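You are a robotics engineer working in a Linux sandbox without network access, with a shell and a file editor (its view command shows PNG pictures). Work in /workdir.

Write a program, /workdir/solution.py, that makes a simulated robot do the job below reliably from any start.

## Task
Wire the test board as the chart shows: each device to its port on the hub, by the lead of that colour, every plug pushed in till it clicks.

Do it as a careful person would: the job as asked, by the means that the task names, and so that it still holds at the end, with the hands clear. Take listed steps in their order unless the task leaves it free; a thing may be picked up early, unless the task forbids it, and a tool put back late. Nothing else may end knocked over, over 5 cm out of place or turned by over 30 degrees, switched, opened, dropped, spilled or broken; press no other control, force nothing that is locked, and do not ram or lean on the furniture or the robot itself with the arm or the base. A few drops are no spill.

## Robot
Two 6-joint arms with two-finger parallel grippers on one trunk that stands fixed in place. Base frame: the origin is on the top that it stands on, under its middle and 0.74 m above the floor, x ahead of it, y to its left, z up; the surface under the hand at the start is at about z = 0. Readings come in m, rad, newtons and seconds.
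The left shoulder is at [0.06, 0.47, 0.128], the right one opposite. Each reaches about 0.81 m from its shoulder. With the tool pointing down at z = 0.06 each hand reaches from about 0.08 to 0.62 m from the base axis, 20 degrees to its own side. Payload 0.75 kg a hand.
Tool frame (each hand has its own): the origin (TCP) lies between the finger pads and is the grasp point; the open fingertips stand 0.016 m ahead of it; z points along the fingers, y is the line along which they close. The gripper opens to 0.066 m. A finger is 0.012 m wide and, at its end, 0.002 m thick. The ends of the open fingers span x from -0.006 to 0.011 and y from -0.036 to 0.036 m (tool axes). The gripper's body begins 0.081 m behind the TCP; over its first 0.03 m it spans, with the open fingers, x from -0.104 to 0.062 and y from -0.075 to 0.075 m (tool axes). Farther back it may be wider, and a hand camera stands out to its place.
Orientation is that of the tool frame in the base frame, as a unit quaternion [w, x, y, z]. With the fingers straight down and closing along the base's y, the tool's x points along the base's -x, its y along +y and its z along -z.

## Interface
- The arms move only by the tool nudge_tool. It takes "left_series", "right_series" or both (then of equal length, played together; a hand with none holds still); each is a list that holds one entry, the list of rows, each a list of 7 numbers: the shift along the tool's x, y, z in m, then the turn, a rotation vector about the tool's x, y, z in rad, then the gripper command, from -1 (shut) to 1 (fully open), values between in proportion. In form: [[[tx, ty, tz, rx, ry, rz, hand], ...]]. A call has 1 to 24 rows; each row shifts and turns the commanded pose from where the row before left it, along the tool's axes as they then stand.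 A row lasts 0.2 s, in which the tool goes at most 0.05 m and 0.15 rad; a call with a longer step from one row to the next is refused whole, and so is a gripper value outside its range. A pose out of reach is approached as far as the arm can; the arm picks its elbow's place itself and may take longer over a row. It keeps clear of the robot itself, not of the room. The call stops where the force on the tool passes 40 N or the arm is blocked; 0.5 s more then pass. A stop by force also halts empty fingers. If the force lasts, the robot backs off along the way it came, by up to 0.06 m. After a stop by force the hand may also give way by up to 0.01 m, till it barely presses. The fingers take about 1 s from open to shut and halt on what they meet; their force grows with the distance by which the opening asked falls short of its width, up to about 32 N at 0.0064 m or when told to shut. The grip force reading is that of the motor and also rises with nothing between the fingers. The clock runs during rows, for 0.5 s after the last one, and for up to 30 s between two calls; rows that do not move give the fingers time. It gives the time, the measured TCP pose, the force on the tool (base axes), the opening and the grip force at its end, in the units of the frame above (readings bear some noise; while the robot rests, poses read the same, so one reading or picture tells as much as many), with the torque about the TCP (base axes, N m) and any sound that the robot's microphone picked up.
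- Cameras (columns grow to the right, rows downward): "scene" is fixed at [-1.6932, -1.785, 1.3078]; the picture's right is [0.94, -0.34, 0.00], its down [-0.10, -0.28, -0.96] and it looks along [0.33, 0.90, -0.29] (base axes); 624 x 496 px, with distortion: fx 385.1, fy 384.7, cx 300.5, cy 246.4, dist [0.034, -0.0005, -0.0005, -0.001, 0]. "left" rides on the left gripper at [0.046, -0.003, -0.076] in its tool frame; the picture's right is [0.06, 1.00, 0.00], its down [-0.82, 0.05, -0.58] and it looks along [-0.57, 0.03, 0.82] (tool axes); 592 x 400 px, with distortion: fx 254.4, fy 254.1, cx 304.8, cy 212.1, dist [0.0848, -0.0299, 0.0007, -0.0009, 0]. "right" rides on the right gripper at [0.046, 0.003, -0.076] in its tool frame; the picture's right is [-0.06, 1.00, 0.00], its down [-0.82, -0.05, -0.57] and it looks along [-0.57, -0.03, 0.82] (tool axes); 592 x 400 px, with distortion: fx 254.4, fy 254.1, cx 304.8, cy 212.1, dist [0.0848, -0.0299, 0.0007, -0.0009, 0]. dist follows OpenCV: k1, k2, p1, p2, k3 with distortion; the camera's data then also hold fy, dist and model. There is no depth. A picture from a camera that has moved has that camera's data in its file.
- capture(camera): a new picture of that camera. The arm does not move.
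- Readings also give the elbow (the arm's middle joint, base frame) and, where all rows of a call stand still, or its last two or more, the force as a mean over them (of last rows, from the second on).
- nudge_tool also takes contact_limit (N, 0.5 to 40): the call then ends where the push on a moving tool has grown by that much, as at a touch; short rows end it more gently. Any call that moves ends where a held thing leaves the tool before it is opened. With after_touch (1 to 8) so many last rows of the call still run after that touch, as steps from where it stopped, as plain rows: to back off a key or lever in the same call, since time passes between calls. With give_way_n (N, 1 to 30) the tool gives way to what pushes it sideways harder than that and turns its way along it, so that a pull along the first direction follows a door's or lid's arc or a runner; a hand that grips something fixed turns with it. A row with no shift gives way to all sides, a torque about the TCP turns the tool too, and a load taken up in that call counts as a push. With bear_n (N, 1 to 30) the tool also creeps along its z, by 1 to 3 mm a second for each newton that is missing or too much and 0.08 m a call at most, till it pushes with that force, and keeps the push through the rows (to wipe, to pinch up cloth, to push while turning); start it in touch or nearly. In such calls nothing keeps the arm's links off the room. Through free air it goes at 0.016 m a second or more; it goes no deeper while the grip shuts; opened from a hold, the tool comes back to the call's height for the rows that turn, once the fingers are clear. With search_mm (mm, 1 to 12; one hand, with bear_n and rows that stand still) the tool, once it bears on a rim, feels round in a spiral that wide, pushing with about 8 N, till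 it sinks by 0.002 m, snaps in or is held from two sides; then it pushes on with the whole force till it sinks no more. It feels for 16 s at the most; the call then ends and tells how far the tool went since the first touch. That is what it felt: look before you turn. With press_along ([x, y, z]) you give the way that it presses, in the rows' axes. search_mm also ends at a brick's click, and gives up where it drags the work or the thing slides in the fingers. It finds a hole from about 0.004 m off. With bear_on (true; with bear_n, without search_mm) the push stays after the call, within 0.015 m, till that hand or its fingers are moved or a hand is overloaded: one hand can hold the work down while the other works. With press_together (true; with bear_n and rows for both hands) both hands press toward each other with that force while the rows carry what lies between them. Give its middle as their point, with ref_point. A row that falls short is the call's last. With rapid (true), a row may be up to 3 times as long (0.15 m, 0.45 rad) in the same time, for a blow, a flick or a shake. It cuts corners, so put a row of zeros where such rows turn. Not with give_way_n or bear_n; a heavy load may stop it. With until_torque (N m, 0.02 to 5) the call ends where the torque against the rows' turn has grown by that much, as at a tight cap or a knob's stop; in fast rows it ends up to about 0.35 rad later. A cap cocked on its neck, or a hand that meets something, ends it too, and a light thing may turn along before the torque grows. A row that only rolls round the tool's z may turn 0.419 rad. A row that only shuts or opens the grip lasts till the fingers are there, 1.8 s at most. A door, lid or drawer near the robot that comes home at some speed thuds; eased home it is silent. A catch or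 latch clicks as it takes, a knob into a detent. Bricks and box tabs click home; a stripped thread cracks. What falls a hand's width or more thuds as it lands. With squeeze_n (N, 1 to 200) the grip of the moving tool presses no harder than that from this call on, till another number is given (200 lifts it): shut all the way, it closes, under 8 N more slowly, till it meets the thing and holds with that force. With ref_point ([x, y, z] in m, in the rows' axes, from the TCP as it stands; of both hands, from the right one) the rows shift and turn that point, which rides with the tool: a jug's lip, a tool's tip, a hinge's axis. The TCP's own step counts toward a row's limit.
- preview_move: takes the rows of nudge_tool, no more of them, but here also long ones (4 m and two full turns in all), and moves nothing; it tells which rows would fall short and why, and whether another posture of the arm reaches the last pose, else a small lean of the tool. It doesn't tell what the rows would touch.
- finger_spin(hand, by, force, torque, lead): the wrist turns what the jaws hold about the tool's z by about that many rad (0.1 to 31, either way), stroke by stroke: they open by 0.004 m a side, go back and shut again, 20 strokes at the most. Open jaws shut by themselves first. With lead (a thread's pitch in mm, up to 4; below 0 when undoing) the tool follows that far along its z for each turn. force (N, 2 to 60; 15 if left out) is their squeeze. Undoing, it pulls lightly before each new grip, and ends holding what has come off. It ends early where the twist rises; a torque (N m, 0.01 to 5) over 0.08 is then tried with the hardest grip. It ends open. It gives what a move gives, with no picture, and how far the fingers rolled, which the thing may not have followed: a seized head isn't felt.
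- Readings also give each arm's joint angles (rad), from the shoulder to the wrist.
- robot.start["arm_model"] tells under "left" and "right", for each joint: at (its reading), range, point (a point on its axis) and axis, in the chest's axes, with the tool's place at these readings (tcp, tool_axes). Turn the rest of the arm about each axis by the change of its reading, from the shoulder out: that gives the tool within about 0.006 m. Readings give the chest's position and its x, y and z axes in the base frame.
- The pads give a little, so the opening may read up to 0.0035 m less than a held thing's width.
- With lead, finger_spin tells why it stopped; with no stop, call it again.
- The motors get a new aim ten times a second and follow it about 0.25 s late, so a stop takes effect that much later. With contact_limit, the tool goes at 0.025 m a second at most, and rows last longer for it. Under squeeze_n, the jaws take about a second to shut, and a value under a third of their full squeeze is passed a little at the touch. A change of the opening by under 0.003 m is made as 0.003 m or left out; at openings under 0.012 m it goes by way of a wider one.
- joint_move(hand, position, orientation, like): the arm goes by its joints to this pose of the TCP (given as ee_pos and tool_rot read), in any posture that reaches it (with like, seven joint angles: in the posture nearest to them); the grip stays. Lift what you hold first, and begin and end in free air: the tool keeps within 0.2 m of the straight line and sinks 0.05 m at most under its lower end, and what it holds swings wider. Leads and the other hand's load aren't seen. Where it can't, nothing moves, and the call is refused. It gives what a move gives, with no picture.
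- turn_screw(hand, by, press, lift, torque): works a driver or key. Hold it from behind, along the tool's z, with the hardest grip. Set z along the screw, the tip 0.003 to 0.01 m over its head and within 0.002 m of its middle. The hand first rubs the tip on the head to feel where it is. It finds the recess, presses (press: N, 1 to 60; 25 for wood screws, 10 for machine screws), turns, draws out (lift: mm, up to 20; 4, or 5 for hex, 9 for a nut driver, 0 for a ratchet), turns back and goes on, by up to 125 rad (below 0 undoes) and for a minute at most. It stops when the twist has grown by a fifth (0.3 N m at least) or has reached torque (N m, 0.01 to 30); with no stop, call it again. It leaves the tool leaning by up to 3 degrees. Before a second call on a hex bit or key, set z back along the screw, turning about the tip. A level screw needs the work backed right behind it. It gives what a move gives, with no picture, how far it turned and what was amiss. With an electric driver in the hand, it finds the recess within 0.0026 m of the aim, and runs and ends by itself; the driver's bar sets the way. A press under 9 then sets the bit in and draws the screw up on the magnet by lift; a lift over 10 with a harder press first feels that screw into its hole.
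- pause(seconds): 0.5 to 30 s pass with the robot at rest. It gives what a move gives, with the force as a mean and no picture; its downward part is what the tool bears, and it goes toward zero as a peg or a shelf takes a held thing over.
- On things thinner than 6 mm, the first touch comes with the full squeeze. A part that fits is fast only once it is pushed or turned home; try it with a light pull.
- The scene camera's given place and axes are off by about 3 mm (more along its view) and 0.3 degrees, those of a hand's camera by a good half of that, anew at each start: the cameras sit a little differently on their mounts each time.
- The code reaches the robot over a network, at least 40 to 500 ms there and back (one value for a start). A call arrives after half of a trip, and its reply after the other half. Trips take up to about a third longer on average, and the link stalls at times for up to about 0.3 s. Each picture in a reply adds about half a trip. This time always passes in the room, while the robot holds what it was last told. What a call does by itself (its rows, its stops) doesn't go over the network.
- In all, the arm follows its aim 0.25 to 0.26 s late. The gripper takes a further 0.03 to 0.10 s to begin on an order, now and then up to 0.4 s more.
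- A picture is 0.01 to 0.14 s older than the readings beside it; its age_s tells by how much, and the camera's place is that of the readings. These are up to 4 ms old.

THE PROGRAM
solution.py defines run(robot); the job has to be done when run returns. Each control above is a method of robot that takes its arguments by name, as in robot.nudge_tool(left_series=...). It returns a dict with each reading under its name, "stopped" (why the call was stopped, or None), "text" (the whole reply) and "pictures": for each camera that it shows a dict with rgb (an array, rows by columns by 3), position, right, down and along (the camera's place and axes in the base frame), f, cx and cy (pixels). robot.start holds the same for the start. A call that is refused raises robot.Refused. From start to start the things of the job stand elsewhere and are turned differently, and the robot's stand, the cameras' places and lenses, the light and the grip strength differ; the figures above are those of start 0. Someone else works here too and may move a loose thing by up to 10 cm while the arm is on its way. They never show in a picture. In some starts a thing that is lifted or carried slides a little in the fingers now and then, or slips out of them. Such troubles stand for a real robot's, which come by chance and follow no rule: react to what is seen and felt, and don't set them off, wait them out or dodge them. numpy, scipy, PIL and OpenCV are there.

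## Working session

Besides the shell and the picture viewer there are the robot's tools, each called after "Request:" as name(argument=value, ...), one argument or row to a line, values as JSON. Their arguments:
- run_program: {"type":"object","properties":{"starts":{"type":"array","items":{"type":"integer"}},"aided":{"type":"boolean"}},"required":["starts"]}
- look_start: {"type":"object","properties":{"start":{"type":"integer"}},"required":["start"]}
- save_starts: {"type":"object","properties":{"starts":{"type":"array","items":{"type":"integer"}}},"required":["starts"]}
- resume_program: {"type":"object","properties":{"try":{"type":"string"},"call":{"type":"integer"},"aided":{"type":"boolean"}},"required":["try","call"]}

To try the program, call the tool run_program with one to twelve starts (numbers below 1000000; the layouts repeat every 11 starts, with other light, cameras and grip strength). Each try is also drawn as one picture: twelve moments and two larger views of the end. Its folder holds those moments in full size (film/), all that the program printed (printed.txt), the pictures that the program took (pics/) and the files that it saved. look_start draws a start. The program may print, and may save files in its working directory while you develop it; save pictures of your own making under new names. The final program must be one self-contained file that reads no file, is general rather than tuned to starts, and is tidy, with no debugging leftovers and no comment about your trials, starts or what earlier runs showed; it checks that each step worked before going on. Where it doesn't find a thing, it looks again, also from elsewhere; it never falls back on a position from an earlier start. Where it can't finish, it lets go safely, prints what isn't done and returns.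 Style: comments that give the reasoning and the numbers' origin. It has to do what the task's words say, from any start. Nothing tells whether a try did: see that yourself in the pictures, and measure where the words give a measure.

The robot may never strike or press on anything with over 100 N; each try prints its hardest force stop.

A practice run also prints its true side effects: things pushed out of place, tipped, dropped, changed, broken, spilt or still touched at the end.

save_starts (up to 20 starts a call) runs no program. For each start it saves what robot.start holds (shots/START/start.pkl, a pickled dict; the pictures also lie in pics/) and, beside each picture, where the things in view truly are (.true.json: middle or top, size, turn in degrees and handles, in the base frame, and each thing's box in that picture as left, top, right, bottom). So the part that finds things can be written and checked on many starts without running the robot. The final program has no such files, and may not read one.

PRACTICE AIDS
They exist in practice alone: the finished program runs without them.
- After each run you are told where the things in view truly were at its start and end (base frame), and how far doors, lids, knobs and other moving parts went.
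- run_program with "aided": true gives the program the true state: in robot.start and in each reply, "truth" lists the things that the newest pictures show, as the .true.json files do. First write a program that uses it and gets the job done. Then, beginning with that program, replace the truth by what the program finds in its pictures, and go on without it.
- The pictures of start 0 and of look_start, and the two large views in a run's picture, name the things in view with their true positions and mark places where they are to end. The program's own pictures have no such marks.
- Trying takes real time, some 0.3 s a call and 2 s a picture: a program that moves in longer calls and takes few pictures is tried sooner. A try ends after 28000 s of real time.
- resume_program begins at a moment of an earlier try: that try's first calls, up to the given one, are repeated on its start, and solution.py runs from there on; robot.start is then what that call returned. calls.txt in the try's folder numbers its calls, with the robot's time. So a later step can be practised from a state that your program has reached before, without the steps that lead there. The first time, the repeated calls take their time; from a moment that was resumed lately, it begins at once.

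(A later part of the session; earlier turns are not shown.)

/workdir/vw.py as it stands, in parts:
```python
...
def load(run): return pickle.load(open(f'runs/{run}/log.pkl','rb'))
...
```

```bash
cd /workdir && sed -n 1,420p job.py
```

```text
from core import *  # DBG

WIRING = {"red": ("battery", "POWER"), "yellow": ("drive", "2"), "blue": ("arm", "1"),
          "purple": ("sensor", "4"), "white": ("camera", "USB"), "orange": ("lamp", "LAMP")}
NOSE = {"round": 8 * MM, "flat": 8 * MM, "block": 12 * MM}
STIFFNESS = np.array([70.0, 200.0, 240.0, 60.0, 100.0, 60.0])
PLAY = np.array([4, 7, 7, 2, 2, 3]) * 1e-3
LONGEST_LAG = 0.064
TRAVEL_Z = 0.11
CARRY_Z = 0.075
CLEAR_X = -0.075
HOVER = 0.068
DITHER = np.array([(0, 0, 0), (0, 0, 0), (0, 0, 0), (0, 0, 1.2), (0, 1.2, 0), (0, -1.2, 0), (0, 0, -1.2)]) * MM


class Stopped(Exception):
    """A move ended early: the arm met something, or what it held has left the fingers."""


class Arm:
    def __init__(self, robot, hand):
        self.robot, self.hand, start = robot, hand, robot.start
        self.side = 1 if hand == "left" else -1
        self.kinematics = Kinematics(start["arm_model"][hand], pose(start["chest position"]))
        self.mount = inverse(read_pose(start, hand)) @ Picture(start["pictures"][hand]).reading
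        self.calibration = Calibration(self.kinematics, self.mount)
        self.grip, self.bias, self.heard, self.parked = 1.0, np.zeros(6), "", False
        self.read(start)
        self.command = self.reading

    def read(self, reply):
        self.reading = read_pose(reply, self.hand)
        self.q = self.kinematics.solve(self.reading, np.array(reply[self.hand + "_joint angles"])[Kinematics.JOINTS])
        self.gap = reply[self.hand + "_finger_gap"]
        self.heard += " " + str(reply.get("heard", ""))
        self.force = np.array(reply[self.hand + "_ft_force"])  # DBG

    @property
    def tool(self):
        return self.calibration.tool(self.q)

    def rows_to(self, goal, speed):
        change, begin, rows = difference(goal, self.command), self.command, []
        count = int(max(np.linalg.norm(change[:3]) / 0.03, np.linalg.norm(change[3:]) / 0.09) / speed) + 1
        for share in (1 - np.cos(np.pi * np.arange(1, count + 1) / count)) / 2:
            step = pose(begin[:3, 3] + share * change[:3], rotvec(share * change[3:]) @ begin[:3, :3])
            rows.append([*difference(inverse(self.command) @ step, np.eye(4)).tolist(), self.grip])
            self.command = step
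        return rows

    def send(self, rows, rest=1, **options):
        rows, self.parked = rows + [[0.0] * 6 + [self.grip]] * rest, False
        for first in range(0, len(rows), 24):
            try:
                reply = self.robot.nudge_tool(**{self.hand + "_series": [rows[first:first + 24]]}, **options)
            except self.robot.Refused as refusal:
                self.command = self.reading
                raise Stopped(str(refusal))
            self.read(reply)
            LOG.append(dict(kind="move", hand=self.hand, command=self.command, tool=self.tool, reply={k: v for k, v in reply.items() if k != "pictures"}))  # DBG
            if "heard" in reply: note("HEARD", reply["heard"])  # DBG
            if reply["stopped"]:
                note("STOPPED", reply["stopped"], where(self.tool)[:3])  # DBG
                self.command, self.bias = self.reading, np.zeros(6)
                raise Stopped(reply["stopped"])

    def reaches(self, target):
        q = self.calibration.joints_for(target, self.q)
        low, high = self.kinematics.range.T
        error = difference(self.calibration.tool(q), target)
        return np.abs(error).max() < MM and np.all((q > low + 0.03) & (q < high - 0.03))

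    def give(self, target):
        """Joint angles by which the arm gives way for each newton that a held plug is pushed into the board with."""
        q = self.calibration.joints_for(target, self.q) + self.calibration.state[6:12]
        tool, J = self.kinematics.forward(q, True)
        force = tool[:3, :3] @ target[0, :3]
        angles = J.T @ np.r_[force, np.cross(tool[:3, 2] * 13 * MM, force)] / STIFFNESS
        return angles, tool[:3, :3].T @ J[:3] @ angles

    def go(self, *targets, speed=0.9, extra=0.0, learn=False):
        rows, before, q = [], self.q, self.q
        for target in targets:
            goal = self.calibration.joints_for(target, q)
            aim = goal + self.bias + extra + PLAY * np.clip((goal - q) / 0.003, -1, 1)
            rows, q = rows + self.rows_to(self.kinematics.forward(aim), speed), goal
        self.send(rows)
        self.short, self.stuck = np.clip(q - self.q, -0.012, 0.012), np.abs(self.q - before) < 0.001
        if learn:
            self.bias += 0.5 * self.short * ~self.stuck
        error = difference(self.tool, targets[-1])
        if np.abs(error[:3]).max() > 0.01: note("   off", show(error), self.force, "at", where(targets[-1])[:3])  # DBG
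        return error

    def settle(self, target, tolerance, tries, axes=(0, 1, 2)):
        urge = np.zeros(6)
        for n in range(tries):
            error = self.go(target, speed=0.3, extra=urge, learn=True)
            if np.linalg.norm(error[list(axes)]) < tolerance and np.linalg.norm(error[:3]) < 3 * MM:
                break
            urge = (urge + 0.6 * self.short) * self.stuck
        note("   settled", n, show(error), self.force)  # DBG
        return error

    def bear(self, force, along):
        self.send([], rest=12, bear_n=force, press_along=(along / np.linalg.norm(along)).tolist())
        note(LOG[-1]["reply"]["text"].split("chest axes")[-1].replace("\n", " | ")[60:])  # DBG
        self.command, self.bias = self.reading, np.zeros(6)

    def set_opening(self, gap):
        self.grip = float(np.clip(gap / 0.033 - 1, -1, 1))

    def move_fingers(self, gap):
        self.set_opening(gap)
        self.send([], rest=2)

    def travel(self, target):
        here, path = self.tool, []
        level = max(TRAVEL_Z, min(here[2, 3], target[2, 3]))
        if here[2, 3] < level - 5 * MM:
            path.append(here @ pose([0, 0, -(level - here[2, 3]) / abs(here[2, 2])]))
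        if target[2, 3] < level - 5 * MM:
            path.append(target @ pose([0, 0, -(level - target[2, 3]) / abs(target[2, 2])]))
        return self.go(*path, target)

    def capture(self):
        reply = self.robot.capture(camera=self.hand)
        picture = Picture(reply["pictures"][self.hand])
        picture.mask_fingers(self.mount, self.gap)
        self.reading = picture.reading @ inverse(self.mount)
        self.q = self.kinematics.solve(self.reading, self.q)
        picture.pose = self.calibration.camera(self.q)
        LOG.append(dict(kind="look", hand=self.hand, tag="", pic=reply["pictures"][self.hand], q=self.q, gap=self.gap, pose=picture.pose, tool=self.tool, truth=reply.get("truth")))  # DBG
        return picture

    def find_board(self):
        for x, z, lean in ((0.2, 0.2, 35), (0.2, 0.22, 20), (0.28, 0.2, 42), (0.15, 0.25, 28)):
            self.send(self.rows_to(hand_down([x, 0.16 * self.side, z], lean * DEG), 0.9))
            for closer in (False, True):
                if closer:
                    self.go(hand_down([-0.11, 0.14 * self.side, 0.14], 40 * DEG))
                picture = self.capture()
                score, board, camera = guess_board(picture)
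                self.calibration.reset(board)
                sockets = self.calibration.update(picture, self.q, guess=camera)
                note("board", self.hand, round(score), len(sockets), where(board))  # DBG
                if score < 10:
                    break
                if closer and len(sockets) >= 6:
                    return True
        return False

    def park(self):
        if not self.parked:
            if self.tool[2, 3] < TRAVEL_Z:
                self.travel(self.tool @ pose([0, 0, -0.09]))
            self.send(self.rows_to(hand_down([0.24, 0.36 * self.side, 0.25]), 0.9))
            self.parked = True


def grasp_pose(plug, lean, along, turn=0.0, raised=0.0):
    point = apply(plug, [along, 0, 0])
    tip_z = max(point[2] - 4.5 * MM, 2.5 * MM) + raised
    hand = hand_down([0, 0, 0], lean, heading(plug) + turn)
    lowest = min(apply(hand, [(-6 * MM, 0, 16 * MM), (9 * MM, 0, 16 * MM)])[:, 2])
    pads = apply(hand, [1.5 * MM, 0, 11 * MM])
    return pose([point[0] - pads[0], point[1] - pads[1], tip_z - lowest]) @ hand


def hand_points(gap):
    finger = [(x, side * (gap / 2 + y), z) for side in (-1, 1) for z in np.arange(-40, 17, 4) * MM
              for x in np.linspace(-6 * MM + (z - 16 * MM) * 0.06, 10 * MM - (z - 16 * MM) * 0.2, 4)
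              for y in np.linspace(0, 2 * MM - (z - 16 * MM) * 0.34, 3)]
    body = [(x, y, -81 * MM) for x in np.linspace(-0.104, 0.062, 9) for y in np.linspace(-0.075, 0.075, 9)]
    camera = [(x, y, -60 * MM) for x in (0.03, 0.066) for y in (-0.022, 0, 0.022)]
    return np.array(finger + body + camera)


def finger_columns(gap):
    half = gap / 2 / MM + 2
    return columns(np.arange(-8, 13, 2.5), np.linspace(-half, half, 15), np.arange(16, -56, -4))


def holds_plug(gap):
    return 0.012 < gap < 0.0155


class Grasp:
    """A way to take a plug: the hand's lean, the place along the plug, the turn against it and the opening."""

    def __init__(self, lean, along, turn, gap):
        self.lean, self.along, self.turn, self.gap = lean * DEG, along * MM, turn * DEG, gap * MM
        self.for_plugging = turn == 0 and lean > 0 and along > -10
        self.cost = abs(lean - 12) / 25 + abs(along + 1) / 20 + 0.3 * (gap < 28)
        if not self.for_plugging:
            self.cost += 2 + 2 * abs(np.sin(self.turn)) + 0.5 * (abs(turn) > 90)

    def pose(self, plug, raised=0.0):
        return grasp_pose(plug, self.lean, self.along, self.turn, raised * (self.along > -10 * MM))


GRASPS = [Grasp(lean, along, 0, gap) for lean in (-20, -8, 4, 12, 20, 28) for along in (2, -1, -5, -9, -19, -32, -45) for gap in (21, 28)]
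GRASPS += [Grasp(lean, along, turn, 28 if turn == 180 else 38)
           for lean in (-20, -8, 12, 28) for along in (0, -9, -19, -32) for turn in (25, -25, 180, 155, -155)]


class Job:
    def __init__(self, robot):
        self.arms = [Arm(robot, "left"), Arm(robot, "right")]
        self.wiring = WIRING
        self.seated, self.proud, self.pushed = set(), {}, set()
        self.loose = {colour: [] for colour in COLOURS}
        self.misses = dict.fromkeys(SOCKETS, 0)

    def use(self, arm):
        for other in self.arms:
            if other is not arm:
                other.park()
        return arm

    def arms_for(self, y):
        """Both arms, the one whose shoulder is nearer to this place on the board first."""
        on_base = apply(inverse(step_pose(self.arms[0].calibration.state[:6])), [0, y, 0])
        return self.arms[::1 if on_base[1] > 0 else -1]

    def open_sockets(self, colour):
        return [socket for socket in self.wiring[colour] if socket not in self.seated]

    def look(self, arm, held=None, tag=""):
        picture = arm.capture()
        before = picture.pose  # DBG
        rest = picture.without([seat(socket) for socket in self.seated] + ([] if held is None else [arm.tool @ held]))
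        used = arm.calibration.update(rest, arm.q, self.seated)
        picture.pose = rest.pose
        LOG[-1].update(tag=tag, pose=picture.pose, tool=arm.tool, seated=set(self.seated), used=used, held=held)  # DBG
        if np.abs(difference(picture.pose, before)[:3]).max() > MM or tag == "front": note("   look", tag, used, show(difference(picture.pose, before)))  # DBG
        return picture

    def note_plugs(self, picture, colours):
        picture = picture.without([seat(socket) for socket in self.seated])
        in_view = lambda plug: picture.sample(picture.clear, picture.project(apply(plug, 1.5 * PLUG_PARTS[0][None]))).min() > 0.99
        for colour in filter(self.open_sockets, colours):
            found = find_plugs(picture, colour)
            apart = lambda plug: all(np.linalg.norm(plug[:3, 3] - new[:3, 3]) > 0.02 for new, _ in found)
            kept = [plug for plug in self.loose[colour] if apart(plug) and not in_view(plug)]
            self.loose[colour] = ([plug for plug, _ in sorted(found, key=lambda f: -f[1])] + kept)[:len(self.open_sockets(colour))]
            if found: note("   seen", colour, *[f"{where(p)[[0, 1, 2, 3, 5]]} {s:.2f}" for p, s in found])  # DBG

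    def view(self, arm, x, y, height, tag="view"):
        for lean in np.array([5, -10, -25, -38]) * DEG:
            eye = np.array([x - height * np.tan(lean + 11 * DEG), y, height])
            hand = hand_down([0, 0, 0], lean)
            target = pose(eye - apply(hand, arm.mount[:3, 3])) @ hand
            on_base = arm.kinematics.forward(arm.calibration.joints_for(target, arm.q))
            if on_base[0, 3] > 0.15 and target[0, 3] < 0.03 and arm.reaches(target):
                self.use(arm).set_opening(0.066)
                arm.travel(target)
                picture = self.look(arm, tag=tag)
                self.note_plugs(picture, self.wiring)
                return picture
        return None

    def survey(self, arm, colours):
        for x, y in ((-0.07, 0.1), (-0.07, 0.33), (-0.19, 0.33), (-0.19, 0.1), (-0.31, 0.1), (-0.31, 0.3), (-0.12, 0.48)):
            if any(len(self.loose[colour]) < len(self.open_sockets(colour)) for colour in colours):
                self.view(arm, x, y * arm.side, 0.25)

    def choose(self, colour):
        """The plug of this lead to go next, and its socket."""
        sockets = sorted(self.open_sockets(colour), key=lambda s: SOCKETS[s][0])
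        plugs = sorted(self.loose[colour], key=lambda p: p[1, 3])
        if not plugs:
            raise Stopped("no loose plug found")
        if len(plugs) == 1:
            return plugs[0], min(sockets, key=lambda s: abs(SOCKETS[s][0] - plugs[0][1, 3]))
        spreads = np.array([plugs[0][1, 3] - SOCKETS[sockets[0]][0], SOCKETS[sockets[1]][0] - plugs[1][1, 3]])
        first = int(np.argmin(spreads) if spreads.min() > -0.02 else np.argmax(spreads))
        return plugs[first], sockets[first]

    def locate(self, colour):
        """The next plug, its socket and a new picture from right above that plug."""
        for _ in range(4):
            for arm in self.arms_for(SOCKETS[self.wiring[colour][0]][0]):
                self.survey(arm, [colour])
            before, socket = self.choose(colour)
            arms = self.arms_for(SOCKETS[socket][0] if abs(before[1, 3] - SOCKETS[socket][0]) < 0.1 else before[1, 3])
            picture = next(filter(None, (self.view(arm, min(before[0, 3], -0.04), before[1, 3], 0.22) for arm in arms)), None)
            if picture and len(self.loose[colour]) == len(self.open_sockets(colour)):
                plug, socket = self.choose(colour)
                if np.linalg.norm(plug[:3, 3] - before[:3, 3]) < 0.02:
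                    return plug, socket, [picture]
        return *self.choose(colour), []

    def clearance(self, target, gap, plug):
        boxes = [((0, -0.39, 0), (0.1, 0.39, 0.066)), ((0.005, 0.15, 0), (0.1, 0.29, 0.122)), ((0.005, -0.36, 0), (0.1, -0.15, 0.122))]
        middles = [seat(s)[:3, 3] for s in self.seated if np.linalg.norm(seat(s)[:3, 3] - plug[:3, 3]) > 0.015]
        boxes += [(middle - [0.024, 0.0075, 0.007], middle + [0.014, 0.0075, 0.007]) for middle in middles]
        points = np.concatenate([apply(target, hand_points(gap) - [0, 0, back]) for back in (0, 0.015, 0.03, 0.05)])
        return min(np.linalg.norm(np.maximum(np.maximum(low - points, points - high), 0), axis=1).min() for low, high in boxes)

    def plan_grasp(self, arm, plug, clutter, grasps):
        rated = [(clutter.share(apply(grasp.pose(plug), finger_columns(grasp.gap))), grasp) for grasp in grasps]
        for share, grasp in sorted(rated, key=lambda r: 25 * r[0] + r[1].cost):
            target = grasp.pose(plug)
            if self.clearance(target, grasp.gap, plug) > 3 * MM and arm.reaches(target) and arm.reaches(target @ pose([0, 0, -HOVER])):
                note("plan" if grasp.for_plugging else "plan rescue", arm.hand, np.r_[grasp.lean / DEG, grasp.along / MM, grasp.turn / DEG, grasp.gap / MM], "clutter", round(share, 2), "plain", round(rated[[g.cost for g in grasps].index(0)][0], 2))  # DBG
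                return grasp, share
        return None, 0.0

    def find_again(self, picture, colour, plug):
        """The plug's pose in a close picture, where it was expected or near there."""
        lying = plug[2, 3] < 9 * MM and plug[2, 2] > np.cos(4 * DEG)
        spread = np.r_[3 * MM, 3 * MM, 0.5 * MM, DEG, DEG, 5 * DEG] if lying else np.r_[3 * MM, 3 * MM, 2 * MM, 8 * DEG, 6 * DEG, 5 * DEG]
        near, share = fit_plug(picture, picture.mask(colour), plug, spread, picture.pose)
        note("   again", show(difference(near, plug)), round(share, 2))  # DBG
        if share > 0.55:
            return near
        self.note_plugs(picture, [colour])
        raise Stopped("the plug is no longer where it was")

    def pick(self, arm, colour, plug, pictures, grasps):
        """Grips the plug. Gives its pose in the hand, whether the grip is fit for plugging in, and the leads around."""
        grasp, _ = self.plan_grasp(arm, plug, Clutter(colour, plug, pictures), grasps)
        if grasp is None:
            raise Stopped("no way to grip the plug")
        arm.set_opening(grasp.gap)
        arm.travel(grasp.pose(plug) @ pose([0, 0, -HOVER]))
        picture = self.look(arm, tag="hover")
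        plug = self.find_again(picture, colour, plug)
        clutter = Clutter(colour, plug, pictures + [picture])
        first, (grasp, share) = grasp, self.plan_grasp(arm, plug, clutter, grasps)
        if grasp is None:
            raise Stopped("no way to grip the plug")
        target = grasp.pose(plug, 3 * MM * (share > 0.02))
        if grasp is not first:
            arm.set_opening(grasp.gap)
            arm.go(target @ pose([0, 0, -HOVER]), speed=0.6)
        arm.settle(target @ pose([0, 0, -0.016]), (grasp.gap - BODY[1]) / 3, 3, axes=(0, 1))
        if np.linalg.norm(arm.settle(target, 1.5 * MM, 3)[:3]) > 4 * MM:
            raise Stopped("the fingers did not get down beside the plug")
        arm.move_fingers(0)
        if 0.0155 < arm.gap and grasp.for_plugging:
            note("pinched", arm.gap)  # DBG
            arm.move_fingers(grasp.gap)
            arm.settle(grasp.pose(plug, 5 * MM), 1.5 * MM, 3)
            arm.move_fingers(0)
        held = inverse(arm.tool) @ plug
        note("grip", arm.gap, where(held))  # DBG
        self.loose[colour] = [p for p in self.loose[colour] if np.linalg.norm(p[:3, 3] - plug[:3, 3]) > 0.02]
        if arm.gap < 1.5 * MM:
            raise Stopped("the fingers closed on nothing")
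        if not (grasp.for_plugging and holds_plug(arm.gap)):
            return held, False, clutter
        axis = held[:3, 0] * [1, 0, 1] / np.linalg.norm(held[::2, 0])
        return pose(held[:3, 3] * [1, 0, 1], np.c_[axis, [0, 1, 0], np.cross(axis, [0, 1, 0])]), True, clutter

    def way_up(self, plug, clutter):
        """Poses that draw a lying plug back from under any lead and then lift it."""
        above = lambda back: clutter.share(apply(plug, columns(np.arange(-8, 29, 2.5) - back, np.arange(-8, 9, 2), np.arange(8, 70, 4))))
        back = min((0, 15, 30, 45, 60), key=lambda back: above(back) + back / 1000)
        note("   back", back, [round(above(b), 2) for b in (0, 15, 30, 45, 60)])  # DBG
        x, y, z = apply(plug, [-back * MM, 0, 0])
        path = [(x, y, z + 3 * MM)] if back else []
        path += [(CLEAR_X, y, z + 5 * MM)] if x > CLEAR_X else []
        return [pose(place, plug[:3, :3]) for place in path + [(min(x, CLEAR_X), y, CARRY_Z)]]

    def put_down(self, arm, colour, socket, held, clutter, path):
        """Lays the held plug on a free spot in front of its socket."""
        plug = path[-1]
        turned = rotvec([0, 0, np.clip(-heading(plug), -90 * DEG, 90 * DEG)]) @ plug[:3, :3]
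        ends = [seat(s)[:3, 3] for s in self.wiring[colour] if s in self.seated] + [p[:3, 3] for p in self.loose[colour]]
        others = [p[:3, 3] for plugs in self.loose.values() for p in plugs]

        def cost(place):
            crowd = clutter.share(place + columns(np.arange(-18, 29, 3), np.arange(-20, 21, 3), np.arange(-6, 60, 4)))
            stretch = sum(max(np.linalg.norm(place - end) - 0.2, 0) for end in ends)
            near = sum(np.linalg.norm(place - other) < 0.045 for other in others)
            return 10 * crowd + 30 * stretch + near + 4 * np.linalg.norm((place - plug[:3, 3])[:2]) + 2 * abs(place[1] - SOCKETS[socket][0])

        places = [np.array([x, plug[1, 3] + y, BODY[2] / 2]) for x in np.arange(-0.09, -0.22, -0.02) for y in np.arange(-0.2, 0.21, 0.02)]
        places.sort(key=cost)
        place = next((p for p in places if arm.reaches(pose(p, turned) @ inverse(held))), None)
        if place is None:
            raise Stopped("no place to lay the plug down")
        above = pose([*place[:2], CARRY_Z], turned)
        lowest = min(apply(above @ inverse(held), hand_points(arm.gap))[:, 2].min(), apply(above, PLUG_PARTS[0])[:, 2].min())
        note("put down", place / MM, round(cost(place), 2))  # DBG
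        arm.go(*[p @ inverse(held) for p in path + [above, pose([0, 0, 0.012 - lowest]) @ above]], speed=0.6, learn=True)
        arm.go(pose([0, 0, 1.5 * MM - lowest]) @ above @ inverse(held), speed=0.3)
        self.loose[colour].append(pose(place, rotvec([0, 0, heading(above)])))
        arm.move_fingers(0.028)

    def fit_held(self, arm, picture, colour, held):
        picture.clear = np.ones_like(picture.clear)
        mask, camera = picture.mask(colour), arm.calibration.camera_on_tool()
        near, share = fit_plug(picture, mask, held, np.r_[0.5 * MM, MM, 0.4 * MM, DEG, 0.6 * DEG, DEG], camera)
        far, far_share = fit_plug(picture, mask, held, np.r_[5 * MM, MM, 4 * MM, DEG, 10 * DEG, DEG], camera, (16, 10, 6, 3, 2))
        slid = np.linalg.norm(difference(far, held) * [1, 0, 1, 0, 0.03, 0]) > 2.5 * MM and far_share > share + 0.08
        note("   held", show(difference(near, held)), round(share, 2), show(difference(far, held)), round(far_share, 2), "SLID" * int(slid))  # DBG
        return (far, far_share) if slid else (near, share)

    def enter(self, arm, socket, held, aim):
        """Brings the nose into the mouth of the socket."""
        nose, grip = NOSE[SOCKETS[socket][1]], inverse(held)
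        for _ in range(3):
            arm.go(aim @ seat(socket, nose + 8 * MM) @ grip, speed=0.3, learn=True)
            arm.settle(aim @ seat(socket, nose + 2 * MM) @ grip, 0.8 * MM, 4, axes=(1, 2))
            error = arm.go(aim @ seat(socket, nose - 2 * MM) @ grip, speed=0.1)
            if np.abs(error[1:3]).max() < 1.5 * MM:
                break
            note("   again from", show(error))  # DBG
            arm.go(aim @ seat(socket, nose + 13 * MM) @ grip, speed=0.3)

    def press_home(self, arm, socket, held, aim):
        """Pushes harder and harder till the click is heard."""
        nose, grip, steer, arm.heard = NOSE[SOCKETS[socket][1]], inverse(held), np.zeros(3), ""
        angles, shift = arm.give(seat(socket) @ grip)
        most = LONGEST_LAG / np.linalg.norm(shift)
        try:
            for step, push in enumerate((7, 12, 17, 21, 24, 26, 27)):
```

```bash
cd /workdir && sed -n 413,570p job.py; cat tr.py vw.py e1.py s6.py; ls runs | tail -20
```

```text
    def press_home(self, arm, socket, held, aim):
        """Pushes harder and harder till the click is heard."""
        nose, grip, steer, arm.heard = NOSE[SOCKETS[socket][1]], inverse(held), np.zeros(3), ""
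        angles, shift = arm.give(seat(socket) @ grip)
        most = LONGEST_LAG / np.linalg.norm(shift)
        try:
            for step, push in enumerate((7, 12, 17, 21, 24, 26, 27)):
                off = difference(arm.tool @ held, seat(socket))
                note("   push", push, show(off), arm.force, round(most))  # DBG
                if "snap" in arm.heard or (step >= 3 and -off[0] > nose - 1.5 * MM):
                    break
                steer = np.clip(steer - 0.7 * (off[:3] - aim[:3, 3]) * [0, 1, 1], -3 * MM, 3 * MM)
                arm.go(pose(steer) @ aim @ seat(socket, -off[0] - 1.5 * MM) @ grip, speed=0.12, extra=angles * min(push, most))
                if push > most and "snap" not in arm.heard and (arm.tool @ held)[0, 3] > seat(socket, 6 * MM)[0, 3]:
                    arm.bear(28, shift)
                    note("   bore", show(difference(arm.tool @ held, seat(socket))), arm.force)  # DBG
                    break
            arm.go(arm.tool, speed=0.25)
            note("   eased", show(difference(arm.tool @ held, seat(socket))), arm.force)  # DBG
        except Stopped:
            pass
        return "snap" in arm.heard

    def release(self, arm):
        arm.move_fingers(0.034)
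        arm.go(arm.tool @ pose([0.004, 0, -HOVER]), speed=0.6)

    def plug_in(self, arm, colour, socket, held, clutter):
        front = seat(socket, NOSE[SOCKETS[socket][1]] + 0.018)
        over = pose([front[0, 3], front[1, 3], CARRY_Z])
        arm.go(*[p @ inverse(held) for p in self.way_up(arm.tool @ held, clutter) + [over, front]], speed=0.6)
        for _ in range(2):
            held, share = self.fit_held(arm, self.look(arm, held, tag="front"), colour, held)
            if share < 0.4 or not holds_plug(arm.gap):
                break
            aim = pose(DITHER[self.misses[socket] % len(DITHER)])
            self.enter(arm, socket, held, aim)
            if self.press_home(arm, socket, held, aim):
                self.seated.add(socket)
                self.pushed.discard(socket)
                return self.release(arm)
            self.misses[socket] += 1
            self.look(arm, held, tag="failed")  # DBG
            arm.go(front @ inverse(held), speed=0.3)
        self.put_down(arm, colour, socket, held, clutter, [over])

    def connect_one(self, colour):
        plug, socket, pictures = self.locate(colour)
        note("=====", colour, socket, where(plug), time.strftime("%X"))  # DBG
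        arms = self.arms_for(SOCKETS[socket][0])
        arm = next((a for a in arms if self.plan_grasp(a, plug, Clutter(colour, plug, []), GRASPS)[0]), arms[0])
        held, fit, clutter = self.pick(self.use(arm), colour, plug, pictures, GRASPS)
        if fit and arm is arms[0]:
            self.plug_in(arm, colour, socket, held, clutter)
        else:
            self.put_down(arm, colour, socket, held, clutter, self.way_up(arm.tool @ held, clutter))

    def push_again(self, colour, socket):
        out, picture = self.proud.pop(socket)
        note("===== again", colour, socket, out / MM)  # DBG
        arm = self.use(self.arms_for(SOCKETS[socket][0])[0])
        held, fit, _ = self.pick(arm, colour, seat(socket, out), [picture], [g for g in GRASPS if g.for_plugging])
        if fit and not self.press_home(arm, socket, held, np.eye(4)):
            self.pushed.add(socket)
        self.release(arm)

    def inspect(self):
        """Looks at every plug that was put in. One that is gone counts as loose, one that stands out as proud."""
        colours = {socket: colour for colour, sockets in self.wiring.items() for socket in sockets}
        unchecked, self.proud = set(self.seated), {}
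        for shift, height in ((0.03, 0.2), (-0.02, 0.22), (0.0, 0.19)):
            for socket in sorted(unchecked, key=lambda s: SOCKETS[s][0]):
                if socket in unchecked:
                    y = SOCKETS[socket][0] + shift
                    picture = self.view(self.arms_for(y)[0], -0.015, y, height, "inspect")
                    for near in [s for s in unchecked if picture and abs(SOCKETS[s][0] - y) < 0.055]:
                        out = stands_out(picture, colours[near], near)
                        if out is not None:
                            unchecked.remove(near)
                            if out > NOSE[SOCKETS[near][1]]:
                                self.seated.remove(near)
                            elif out > (3 * MM if near in self.pushed else 1.8 * MM):
                                self.proud[near] = out, picture
        note("INSPECTED", {s: round(v[0] / MM, 1) for s, v in self.proud.items()}, "open", set(colours) - self.seated, "unchecked", unchecked)  # DBG

    def let_go(self):
        """Gets both hands empty and clear after a move that went wrong."""
        for arm in self.arms:
            try:
                tips = apply(arm.tool, [0, 0, 16 * MM])
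                if arm.grip < -0.9 and arm.gap > 1.5 * MM and tips[2] > 0.012 and tips[0] < -0.024:
                    back = pose([min(CLEAR_X - tips[0], 0), 0, 0]) @ arm.tool
                    arm.go(back, pose([0, 0, 5 * MM - tips[2]]) @ back, speed=0.4)
            except Stopped:
                pass
            if arm.grip < -0.9:
                arm.move_fingers(0.028)

    def attempt(self, step, *arguments):
        try:
            step(*arguments)
        except Stopped as reason:
            note("FAILED", arguments, reason)  # DBG
            self.let_go()

    def next_colour(self, colours):
        """The lead to wire next: leads already wired should loop over as few loose plugs as can be."""
        def covers(first, later):
            low, high = sorted(SOCKETS[socket][0] for socket in self.wiring[first])
            depth = 0.07 + np.sqrt(max(0.135 ** 2 - (high - low) ** 2 / 4, 0))
            inside = [min(p[1, 3] - low, high - p[1, 3], p[0, 3] + depth) for p in self.loose[later]]
            return np.sum(np.clip(np.array(inside) / 0.03 + 1, 0, 1))

        side = {colour: SOCKETS[self.wiring[colour][0]][0] > 0 for colour in colours}
        trouble = {pair: covers(*pair) for pair in itertools.permutations(colours, 2)}
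        return min(itertools.permutations(colours), key=lambda order: sum(trouble[pair] for pair in itertools.combinations(order, 2))
                   + 0.01 * sum(side[a] != side[b] for a, b in zip(order, order[1:])))[0]

    def run(self):
        for arm in self.arms:
            if not self.use(arm).find_board():
                return
            arm.go(hand_down([-0.06, 0.04 * arm.side, 0.2], 58 * DEG))
            self.look(arm, tag="chart")
            for x, y, z, lean, yaw in ((-0.1, 0.08, 0.08, 24, 15), (-0.09, 0.26, 0.1, 28, -15)):
                arm.go(hand_down([x, y * arm.side, z], lean * DEG, yaw * arm.side * DEG))
                self.look(arm, tag="calibrate")
            self.survey(arm, [c for c in self.wiring if SOCKETS[self.wiring[c][0]][0] * arm.side > 0])
        for _ in range(4):
            waiting = list(filter(self.open_sockets, self.wiring))
            while waiting:
                colour = self.next_colour(waiting)
                waiting.remove(colour)
                for _ in range(6):
                    if self.open_sockets(colour):
                        self.attempt(self.connect_one, colour)
            for colour, sockets in self.wiring.items():
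                for socket in sockets:
                    if socket in self.proud:
                        self.attempt(self.push_again, colour, socket)
            self.attempt(self.inspect)
            if not self.proud and not any(map(self.open_sockets, self.wiring)):
                break
        for arm in self.arms:
            arm.park()


def run(robot):
    job = Job(robot)
    if TEST: TEST(job)  # DBG
    try:
        job.run()
    finally:
        pickle.dump(dict(log=LOG, start=robot.start), open("log.pkl", "wb"))  # DBG
        print("not done:", [s for c in job.wiring for s in job.open_sockets(c)], list(job.proud))
TEST = None  # DBG
import sys
from vw import *
D=load(sys.argv[1]); L=looks(D)
for i in eval(sys.argv[3]):
    print(i+1,L[i]['tag'],[(np.round(np.array(t['centre'])*1000).astype(int).tolist(),t['yaw'],t.get('tilt'),np.round(np.array(t['size'])*1000).astype(int).tolist()) for t in L[i]['truth'] if t['name']==sys.argv[2]+' plug'])
import pickle,sys
from cam import *
def load(run): return pickle.load(open(f'runs/{run}/log.pkl','rb'))
def looks(D): return [e for e in D['log'] if e['kind']=='look']
if __name__=='__main__':
    D=load(sys.argv[1]); L=looks(D)
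    idx=eval(sys.argv[2]); ims=[]
    crop=eval(sys.argv[3]) if len(sys.argv)>3 else (0,0,592,400,1,2)
    x0,y0,x1,y1,z,cols=crop
    for i in idx:
        im=gam(L[i]['pic']['rgb'])[y0:y1,x0:x1][::-1,::-1]
        im=cv2.resize(im,None,fx=z,fy=z,interpolation=cv2.INTER_CUBIC)
        cv2.putText(im,f"{i+1} {L[i]['tag']}",(4,14),0,.5,(255,255,255),1)
        ims.append(im)
    sheet(ims,cols,'v/a.png')
import sys,pickle,warnings; warnings.simplefilter('ignore')
from core import *
from cam import sheet,gam
WIR={"red": ("battery", "POWER"), "yellow": ("drive", "2"), "blue": ("arm", "1"),"purple": ("sensor", "4"), "white": ("camera", "USB"), "orange": ("lamp", "LAMP")}
COL={s:c for c,v in WIR.items() for s in v}
class Run:
    def __init__(s,name):
        s.D=pickle.load(open(f'runs/{name}/log.pkl','rb')); s.st=s.D['start']
        s.L=[e for e in s.D['log'] if e['kind']=='look']
    def pic(s,i):
        e=s.L[i]; h=e['hand']; p=Picture(e['pic']); p.mask_fingers(inverse(read_pose(s.st,h))@Picture(s.st['pictures'][h]).reading,e['gap']); p.pose=e['pose']; return p
from e1 import *
for name in sys.argv[1:]:
    R=Run(name); K={h:Kinematics(R.st['arm_model'][h],pose(R.st['chest position'])) for h in('left','right')}
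    prev=None
    for e in R.D['log']:
        if e['kind']!='move': continue
        r=e['reply'];h=e['hand']; T=read_pose(r,h); d=difference(e['command'],T)
        q=np.array(r[h+'_joint angles'])[K[h].JOINTS]
        if 0.045<np.linalg.norm(d[:3])<.1 and np.linalg.norm(e['tool'][2,3]-.055)<.01:
            print(name,round(r['time']),round(np.linalg.norm(d[:3])*1e3),round(np.linalg.norm(d[3:])*57,1),(K[h].solve(e['command'],q)-K[h].solve(T,q))*1e3,r[h+'_ft_force'],(r['stopped'] or '')[:18],r.get('heard',''))
006_start11
006_start12
006_start13
006_start14
006_start15
006_start16
006_start17
006_start18
006_start19
006_start20
006_start21
007_start0
008_start0
009_start0
010_start0
011_start0
012_start3
012_start4
012_start6
012_start9
```

```bash
cd /workdir && cat runs/012_start4/notes.txt | cut -c1-170 | head -120
```

```text
1 board left 42 8 [507.  -54.4   0.    0.    0.   -2.2]
2 board left 49 10 [528.9 -47.4   0.    0.    0.    1. ]
4    look calibrate ['arm', 'POWER', '1', '2'] [ 1.5 -0.6  1.2 -0.3  0.1 -0.1]
5    look calibrate ['drive', 'arm'] [ 1.8  0.4  1.  -0.1 -0.1  0.1]
6 board right 51 10 [498.2 -40.4   0.    0.    0.   -1. ]
7 board right 47 10 [537.6 -65.6   0.    0.    0.    0.3]
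9    look calibrate ['5', 'USB', 'LAMP', 'sensor'] [-0.9  1.2  1.2 -0.4 -0.  -0. ]
10    look calibrate ['sensor', 'camera'] [ 0.7 -1.5  0.  -0.3 -0.  -0.1]
11    seen purple [-48.8  44.5   6.8   0.4   1.9] 0.96 [-47.4 -17.6   6.8   1.    1.7] 1.00
12    seen purple [-48.8  44.4   6.7   1.2   1.8] 1.00 [-48.4 -17.7   6.3  -0.    1. ] 0.95
12 ===== purple sensor [-48.4 -17.7   6.3  -0.   -0.2   1. ] 03:54:22
12 plan right [12. -1.  0. 28.] clutter 0.0 plain 0.0
12 plan right [12. -1.  0. 28.] clutter 0.0 plain 0.0
13    again [ 0.6  0.1 -0.2  0.1  0.2  0. ] 0.96
13 plan right [12. -1.  0. 28.] clutter 0.0 plain 0.0
13    settled 0 [ 0.7  0.1 -0.7 -0.3  0.1  0.2] [1.6 1.5 2.6]
13    settled 0 [-0.2  0.2  0.4 -0.3  0.1  0.2] [0.4 2.2 6.1]
13 grip 0.0139 [   1.    -1.4   14.3    0.3 -168.    -0. ]
13    back 0 [0.0, 0.0, 0.0, 0.0, 0.0]
14    look front ['sensor'] [ 0.4  0.3  0.3 -0.   0.   0. ]
14    held [-1.2 -0.1 -0.2 -0.2  0.1  0.1] 0.91 [-1.4 -0.2 -0.1 -0.1  1.1  0. ] 0.91 
14    settled 0 [-1.4 -0.4 -0.3  0.   0.3 -0.2] [-7.7 -4.2 -0.1]
14    push 7 [-10.3  -0.2  -0.4   0.    0.3  -0.2] [-7.1 -4.   0.1] 31
14    push 12 [-8.3 -0.1 -0.2  0.2  0.1  0.1] [-11.   -3.4  -3.9] 31
14    push 17 [-4.7 -0.2 -0.5  0.1 -0.4  0.1] [-17.4  -3.1  -4.2] 31
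14 HEARD snap
14    push 21 [ 1.3 -0.2 -0.4  0.3 -0.2 -0. ] [-14.8   0.8  -3.1] 31
14    eased [ 1.2  0.  -0.6  0.4 -0.2 -0.2] [1.4 1.1 0.6]
14 ===== purple 4 [-48.8  44.4   6.7   1.2   0.4   1.8] 03:55:22
14 plan right [12. -1.  0. 28.] clutter 0.0 plain 0.0
14 plan right [12. -1.  0. 28.] clutter 0.0 plain 0.0
15    again [0. 0. 0. 0. 0. 0.] 0.0
15    seen purple [-52.4  31.2   6.3  -0.8  41.9] 0.98
15 FAILED ('purple',) the plug is no longer where it was
15 ===== purple 4 [-52.4  31.2   6.3  -0.8  -0.2  41.9] 03:55:34
15 plan right [12. -1.  0. 28.] clutter 0.0 plain 0.0
15 plan right [12. -1.  0. 28.] clutter 0.0 plain 0.0
16    again [-0.2  0.1 -0.1  0.   0.1  0.2] 1.0
16 plan right [12. -1.  0. 28.] clutter 0.0 plain 0.0
16    settled 0 [ 0.4  0.1  0.3 -0.1 -0.1  0. ] [0.1 1.6 3.6]
16    settled 0 [-1.  -0.6 -0.3 -0.3  0.2  0.1] [-6.9 -8.   3.1]
16 grip 0.0139 [   1.     0.1   13.8    0.1 -168.1   -0.8]
16    back 0 [0.0, 0.0, 0.0, 0.0, 0.0]
17    look front ['4'] [ 0.4  0.2  0.3 -0.   0.   0. ]
17    held [-0.9  0.3 -0.1  0.3  0.  -0.3] 0.93 [-0.9  0.3 -0.2  0.4  0.7 -0.3] 0.93 
17    settled 0 [-0.2 -0.3 -0.6  0.   0.  -0.2] [ -8.7 -10.2  -1.4]
17    push 7 [-9.8  0.2 -0.5  0.  -0.1 -0.2] [ -9.2 -10.9  -0.8] 17
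17    push 12 [-4.7 -0.4 -0.3  0.3 -0.2 -0.1] [-15.7  -7.9  -1.5] 17
17    push 17 [-2.4 -0.6 -0.2 -0.2  0.   0.2] [-23.3 -11.2  -2.2] 17
17 HEARD snap
17    push 21 [ 2.1 -0.4  0.  -0.  -0.2 -0.1] [-27.9 -10.1  -1.3] 17
17    eased [ 1.9  0.1 -0.2 -0.  -0.2 -0.1] [0.8 2.4 3. ]
18    stands sensor -1.5 0.02 0.91 -0.5 0.96
19    stands 4 -1.5 0.03 0.92 -0.3 1.0
19 INSPECTED {} open set() unchecked set()
not done: [] []
```

```bash
cd /workdir && grep -hE "=====|push|HEARD|STOPPED|eased|settled|again from" runs/012_start6/notes.txt | cut -c1-150 | head -70
```

```text
15 ===== purple 4 [-129.4  -46.6    6.5   -0.    -0.1   -2.3] 03:54:38
16    settled 0 [-0.3 -0.1  0.2 -0.2 -0.1 -0.1] [-0.2  1.3  2.6]
16    settled 0 [ 0.2 -0.  -0.2 -0.1  0.2 -0.1] [0.4 1.8 3. ]
17    settled 3 [-0.7  0.3 -0.9 -0.1  0.3  0.1] [-1.8 -0.6 -0.2]
17    push 7 [-10.7   0.1  -0.5   0.    0.3   0.1] [-9.2 -9.9 -1.7] 17
17    push 12 [-8.  -0.5 -0.3  0.   0.   0.2] [-14.8  -9.1  -3.7] 17
17    push 17 [-4.2 -0.9 -0.4  0.2 -0.1 -0.1] [-21.1  -9.9  -2.9] 17
17 HEARD snap
17    push 21 [ 0.8 -1.3 -0.6 -0.1  0.1 -0.1] [-26.8 -10.7  -2.2] 17
17    eased [ 1.  -0.3 -0.8  0.1 -0.1 -0. ] [-2.1 -1.7  1.1]
18 ===== purple sensor [-122.5 -107.1    6.6    0.7   -0.2  -40.9] 03:55:44
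19    settled 0 [ 0.1  1.8  0.9  0.8 -0.2  0.3] [0.8 1.5 3.2]
19    settled 0 [-0.   1.2  0.  -0.1 -0.2  0.2] [1.2 1.4 3.3]
20    settled 0 [-1.1  0.7 -0.4  0.2  0.1  0. ] [-6.4 -3.6  0.4]
20    push 7 [-11.1   0.6  -0.1  -0.    0.2  -0.1] [-6.5 -4.3  0.5] 31
20    push 12 [-8.5 -0.5 -0.3  0.1  0.1  0. ] [-3.5  3.3 -1.2] 31
20    push 17 [-4.9 -0.6 -0.2  0.   0.2 -0.3] [-16.9  -4.1  -3.2] 31
20 HEARD snap
20    push 21 [-0.3 -0.7 -0.   0.  -0.1 -0.3] [-16.9  -1.2  -4.3] 31
20    eased [ 0.3 -0.2 -0.2  0.3 -0.2 -0.4] [-2.7 -2.2 -2.4]
```

```bash
cd /workdir && for s in 3 9; do grep -hE "=====|push|HEARD|STOPPED|eased|settled|again from|bore" runs/012_start$s/notes.txt | cut -c1-150 | head -60; echo; done
```

```text
12 ===== purple 4 [-67.9 -22.    6.5   2.5  -0.7 -19.9] 03:54:24
13    settled 1 [ 1.3 -1.7 -1.7 -0.4 -0.3 -0.2] [-0.3 -2.  -2.9]
13    settled 1 [ 0.4  0.3  0.4 -0.1 -0.  -0. ] [-0.7 -1.5 -1.6]
14    settled 1 [ 0.1  0.8  0.2 -0.   0.2 -0.2] [-0.3  2.8 -0.1]
14    push 7 [-10.6  -0.8  -0.9  -0.2   0.2   0.3] [-4.5 -4.9  0.4] 25
14    push 12 [-9.2 -0.2 -0.9 -0.1  0.   0.4] [-8.3 -3.7 -3.7] 25
14    push 17 [-8.7  0.6 -0.7  0.   0.1  0.3] [-15.1  -1.4  -6. ] 25
14    push 21 [-4.1  0.8  0.   0.2 -0.   0.1] [-15.1   4.2  -8.6] 25
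14    push 24 [-3.4  1.   0.3  0.1  0.1  0.5] [-22.9   1.7  -8.1] 25
14    push 26 [-2.5  0.9  0.4  0.2 -0.   0.7] [-21.4   7.8  -4.5] 25
14 STOPPED stopped in row 3 (right hand): the arm was blocked; the commanded pose is now the measured one [-18.4 -17.2  55.1]
16    settled 3 [-0.3  0.7 -0.8  0.2  0.2  0.1] [ 4.2  6.7 -1.1]
16    push 7 [-10.7  -0.9  -0.8  -0.    0.1   0.2] [-4.1 -5.   0.2] 25
16    push 12 [-8.4  0.6 -0.4 -0.1  0.   0.2] [-8.2 -2.2 -2.3] 25
16    push 17 [-6.8  0.9 -0.4  0.1  0.   0.1] [-12.    1.3  -7.2] 25
16    push 21 [-4.9  0.8  0.2  0.2  0.1  0.6] [-17.8   3.7  -6.8] 25
16    push 24 [-4.6  1.1  0.3  0.3  0.1  0.6] [-20.5   2.5  -6. ] 25
16 STOPPED stopped in row 4 (right hand): the arm was blocked; the commanded pose is now the measured one [-20.2 -16.9  55.5]
18 ===== purple 4 [-90.4 -15.9   6.5   0.1  -0.1  -5.1] 03:56:37
19    settled 0 [ 1.2  1.   0.3  0.2 -0.3  0.2] [-0.2  1.3  2.8]
19    settled 1 [-0.9  0.5 -0.7  0.   0.1  0. ] [ 0.1  1.4 -1.4]
20    settled 0 [-1.4  0.1 -0.4  0.1 -0.  -0.2] [-3.9 -4.6  1.3]
20    push 7 [-11.2   0.1   0.6   0.1  -0.1  -0.2] [-3.6 -6.  -0.1] 25
20    push 12 [-5.4 -0.  -0.   0.4 -0.1 -0.2] [-5.5 -0.3  0.1] 25
20    push 17 [-3.4  0.3  0.1 -0.   0.1  0.1] [-15.6  -2.8  -2.5] 25
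20    push 21 [-2.7  0.5  0.2 -0.   0.1  0.3] [-18.7  -0.3  -0.8] 25
20 HEARD snap
20    push 24 [ 1.3  0.5  0.1  0.3 -0.1  0.1] [-19.9   4.   -0.9] 25
20    eased [ 1.3 -0.6 -0.   0.2 -0.  -0.1] [-2.  -2.2 -1.8]
21 ===== purple sensor [-86.6 -83.    6.5   2.8  -0.6 -21.9] 03:57:42
22    settled 0 [1.4 0.9 0.7 0.2 0.  0.2] [-1.   0.7  3.8]
22    settled 0 [-0.9  0.6  0.8 -0.2 -0.1  0.3] [0.  0.8 2.5]
23    settled 1 [ 0.3  0.4 -0.2  0.3  0.1 -0.3] [-1.7 -2.1 -1.2]
23    push 7 [-10.7   0.5  -1.   -0.   -0.1   0.2] [-5.  -3.   0.1] 50
23    push 12 [-10.    0.5  -0.6  -0.1   0.2   0.4] [-6.6  1.7 -6.8] 50
23    push 17 [-9.6  0.8 -0.5  0.2  0.2  0.3] [-10.9   4.2  -9.5] 50
23    push 21 [-9.5  1.  -0.4  0.2  0.2  0.3] [-15.5   4.8  -8.7] 50
23    push 24 [-5.2  0.4  0.7  0.3 -0.4  0.9] [-13.7   7.7 -12.5] 50
23    push 26 [-3.8  0.6  1.   0.5 -0.4  0.9] [-27.2   0.5  -6.2] 50
23    push 27 [-1.   0.8  0.9  0.4 -0.3  0.9] [-29.    0.   -6.2] 50
23 HEARD snap
23    eased [ 1.2  0.1  0.8  0.5 -0.3  0.5] [0.4 0.8 2.8]

16 ===== purple 4 [-108.9  -29.4    6.6    0.1    0.1  -12.9] 03:55:00
17    settled 0 [-0.2  0.7  1.1 -0.1 -0.4 -0. ] [0.2 1.7 3.6]
17    settled 0 [-0.1  0.1 -0.5 -0.1 -0.1 -0.1] [-0.5  1.2  2.7]
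18    settled 0 [ 0.7  0.6  0.   0.1 -0.1  0.2] [ -6.9 -11.2  -0.4]
18    push 7 [-9.7  0.1  0.2 -0.2  0.  -0. ] [-5.5 -6.1 -0.7] 15
18    push 12 [-6.4 -0.4 -0.4  0.1  0.2  0.1] [-7.7 -2.2 -2.5] 15
18    push 17 [-2.9 -0.3 -0.3 -0.2  0.1 -0.2] [-9.2  4.1  2.4] 15
18 HEARD snap
18 STOPPED stopped in row 7 (right hand): the arm was blocked; the commanded pose is now the measured one [-14.7 -18.1  52.9]
19 ===== purple sensor [-107.  -103.6    6.4    1.2   -0.5  -46. ] 03:55:57
20    settled 0 [-0.6  0.4  1.9 -0.2 -0.7  0.1] [0.9 0.1 2.8]
20    settled 0 [ 0.1  0.   0.6  0.2 -0.3  0.1] [0.8 1.1 3.7]
21    settled 1 [-0.1 -0.5 -0.5  0.1  0.1 -0.2] [-3.4 -4.8 -1. ]
21    push 7 [-10.9   1.4   0.1   0.    0.1  -0.2] [-6.9 -4.3  0.4] 27
21    push 12 [-7.4 -0.4 -0.3  0.5 -0.1  0.1] [-1.9  5.7  0.7] 27
21    push 17 [-4.3 -0.4 -0.3  0.3 -0.2 -0. ] [-15.1  -3.4  -4.6] 27
21    push 21 [-2.5 -0.3 -0.3  0.1  0.1 -0. ] [-22.7  -4.9  -1.2] 27
21    push 24 [-0.5 -0.6 -0.2  0.1  0.2 -0. ] [-24.2  -2.1  -4.3] 27
21 HEARD snap
21    push 26 [ 1.7 -0.5 -0.2  0.2  0.2  0. ] [-29.9  -6.   -2. ] 27
21    eased [ 2.  -0.  -0.3  0.5  0.2 -0.3] [-2.5 -1.9  1.2]
```

```bash
cd /workdir && cat lay.py | head -50; python3 -c "
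import pickle
L=pickle.load(open('layouts.pkl','rb')); print(type(L)); k=list(L)[0] if isinstance(L,dict) else 0; print(str(L[k])[:1200])"
```

```text
import pickle,numpy as np
out={}
for s in range(11,22):
    D=pickle.load(open(f'runs/006_start{s}/log.pkl','rb'))
    L=D['log'] if isinstance(D,dict) else D
    if s==11: print(L[0].keys())
    P={};names=set()
    for e in L:
        tr=e.get('truth') or (e.get('last') or {}).get('truth') or []
        for t in tr:
            names.add(t['name'])
            if t['name'].endswith('plug'): P[(t['name'][:-5],round(t['centre'][0]/.01),round(t['centre'][1]/.01))]=t
            elif 'lead' not in t['name']: P[(t['name'],0,0)]=t
    if s==11: print(names)
    out[s-11]=P
    seen=[];txt=[]
    for k,t in sorted(P.items()):
        c=np.array(t['centre'])
        if any(k[0]==n and np.linalg.norm(c-d)<.015 for n,d in seen): continue
        seen.append((k[0],c)); txt.append(f"{k[0][:4]}({c[0]*1000:.0f},{c[1]*1000:.0f},{t.get('yaw',0):.0f})")
    print(s-11,' '.join(txt))
pickle.dump(out,open('layouts.pkl','wb'))
<class 'dict'>
{('red', 30, 36): {'name': 'red plug', 'centre': [0.302, 0.359, 0.007], 'size': [0.015, 0.014, 0.046], 'yaw': -91.0, 'tilt': 90, 'foot_top_z': [0.0, 0.014]}, ('red', 30, 30): {'name': 'red plug', 'centre': [0.3, 0.297, 0.007], 'size': [0.015, 0.014, 0.046], 'yaw': -91.0, 'tilt': 90, 'foot_top_z': [0.0, 0.014]}, ('blue', 30, 17): {'name': 'blue plug', 'centre': [0.3, 0.17, 0.007], 'size': [0.015, 0.014, 0.05], 'yaw': -97.0, 'tilt': 90, 'foot_top_z': [0.0, 0.014]}, ('blue', 29, 11): {'name': 'blue plug', 'centre': [0.292, 0.108, 0.007], 'size': [0.015, 0.014, 0.05], 'yaw': -97.0, 'tilt': 90, 'foot_top_z': [0.0, 0.014]}, ('purple', 22, -4): {'name': 'purple plug', 'centre': [0.219, -0.042, 0.007], 'size':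 [0.015, 0.014, 0.05], 'yaw': -116.0, 'tilt': 90, 'foot_top_z': [0.0, 0.014]}, ('purple', 19, -10): {'name': 'purple plug', 'centre': [0.192, -0.098, 0.007], 'size': [0.015, 0.014, 0.05], 'yaw': -116.0, 'tilt': 90, 'foot_top_z': [0.0, 0.014]}, ('white', 28, -7): {'name': 'white plug', 'centre': [0.284, -0.072, 0.007], 'size': [0.015, 0.014, 0.046], 'yaw': -77.0, 'tilt': 90, 'foot_top_z': [0.0, 0.014]}, ('white', 30, -13): {'name': 'white plug', 'centre': [0.298, -0.132, 0.007], 'size'
```

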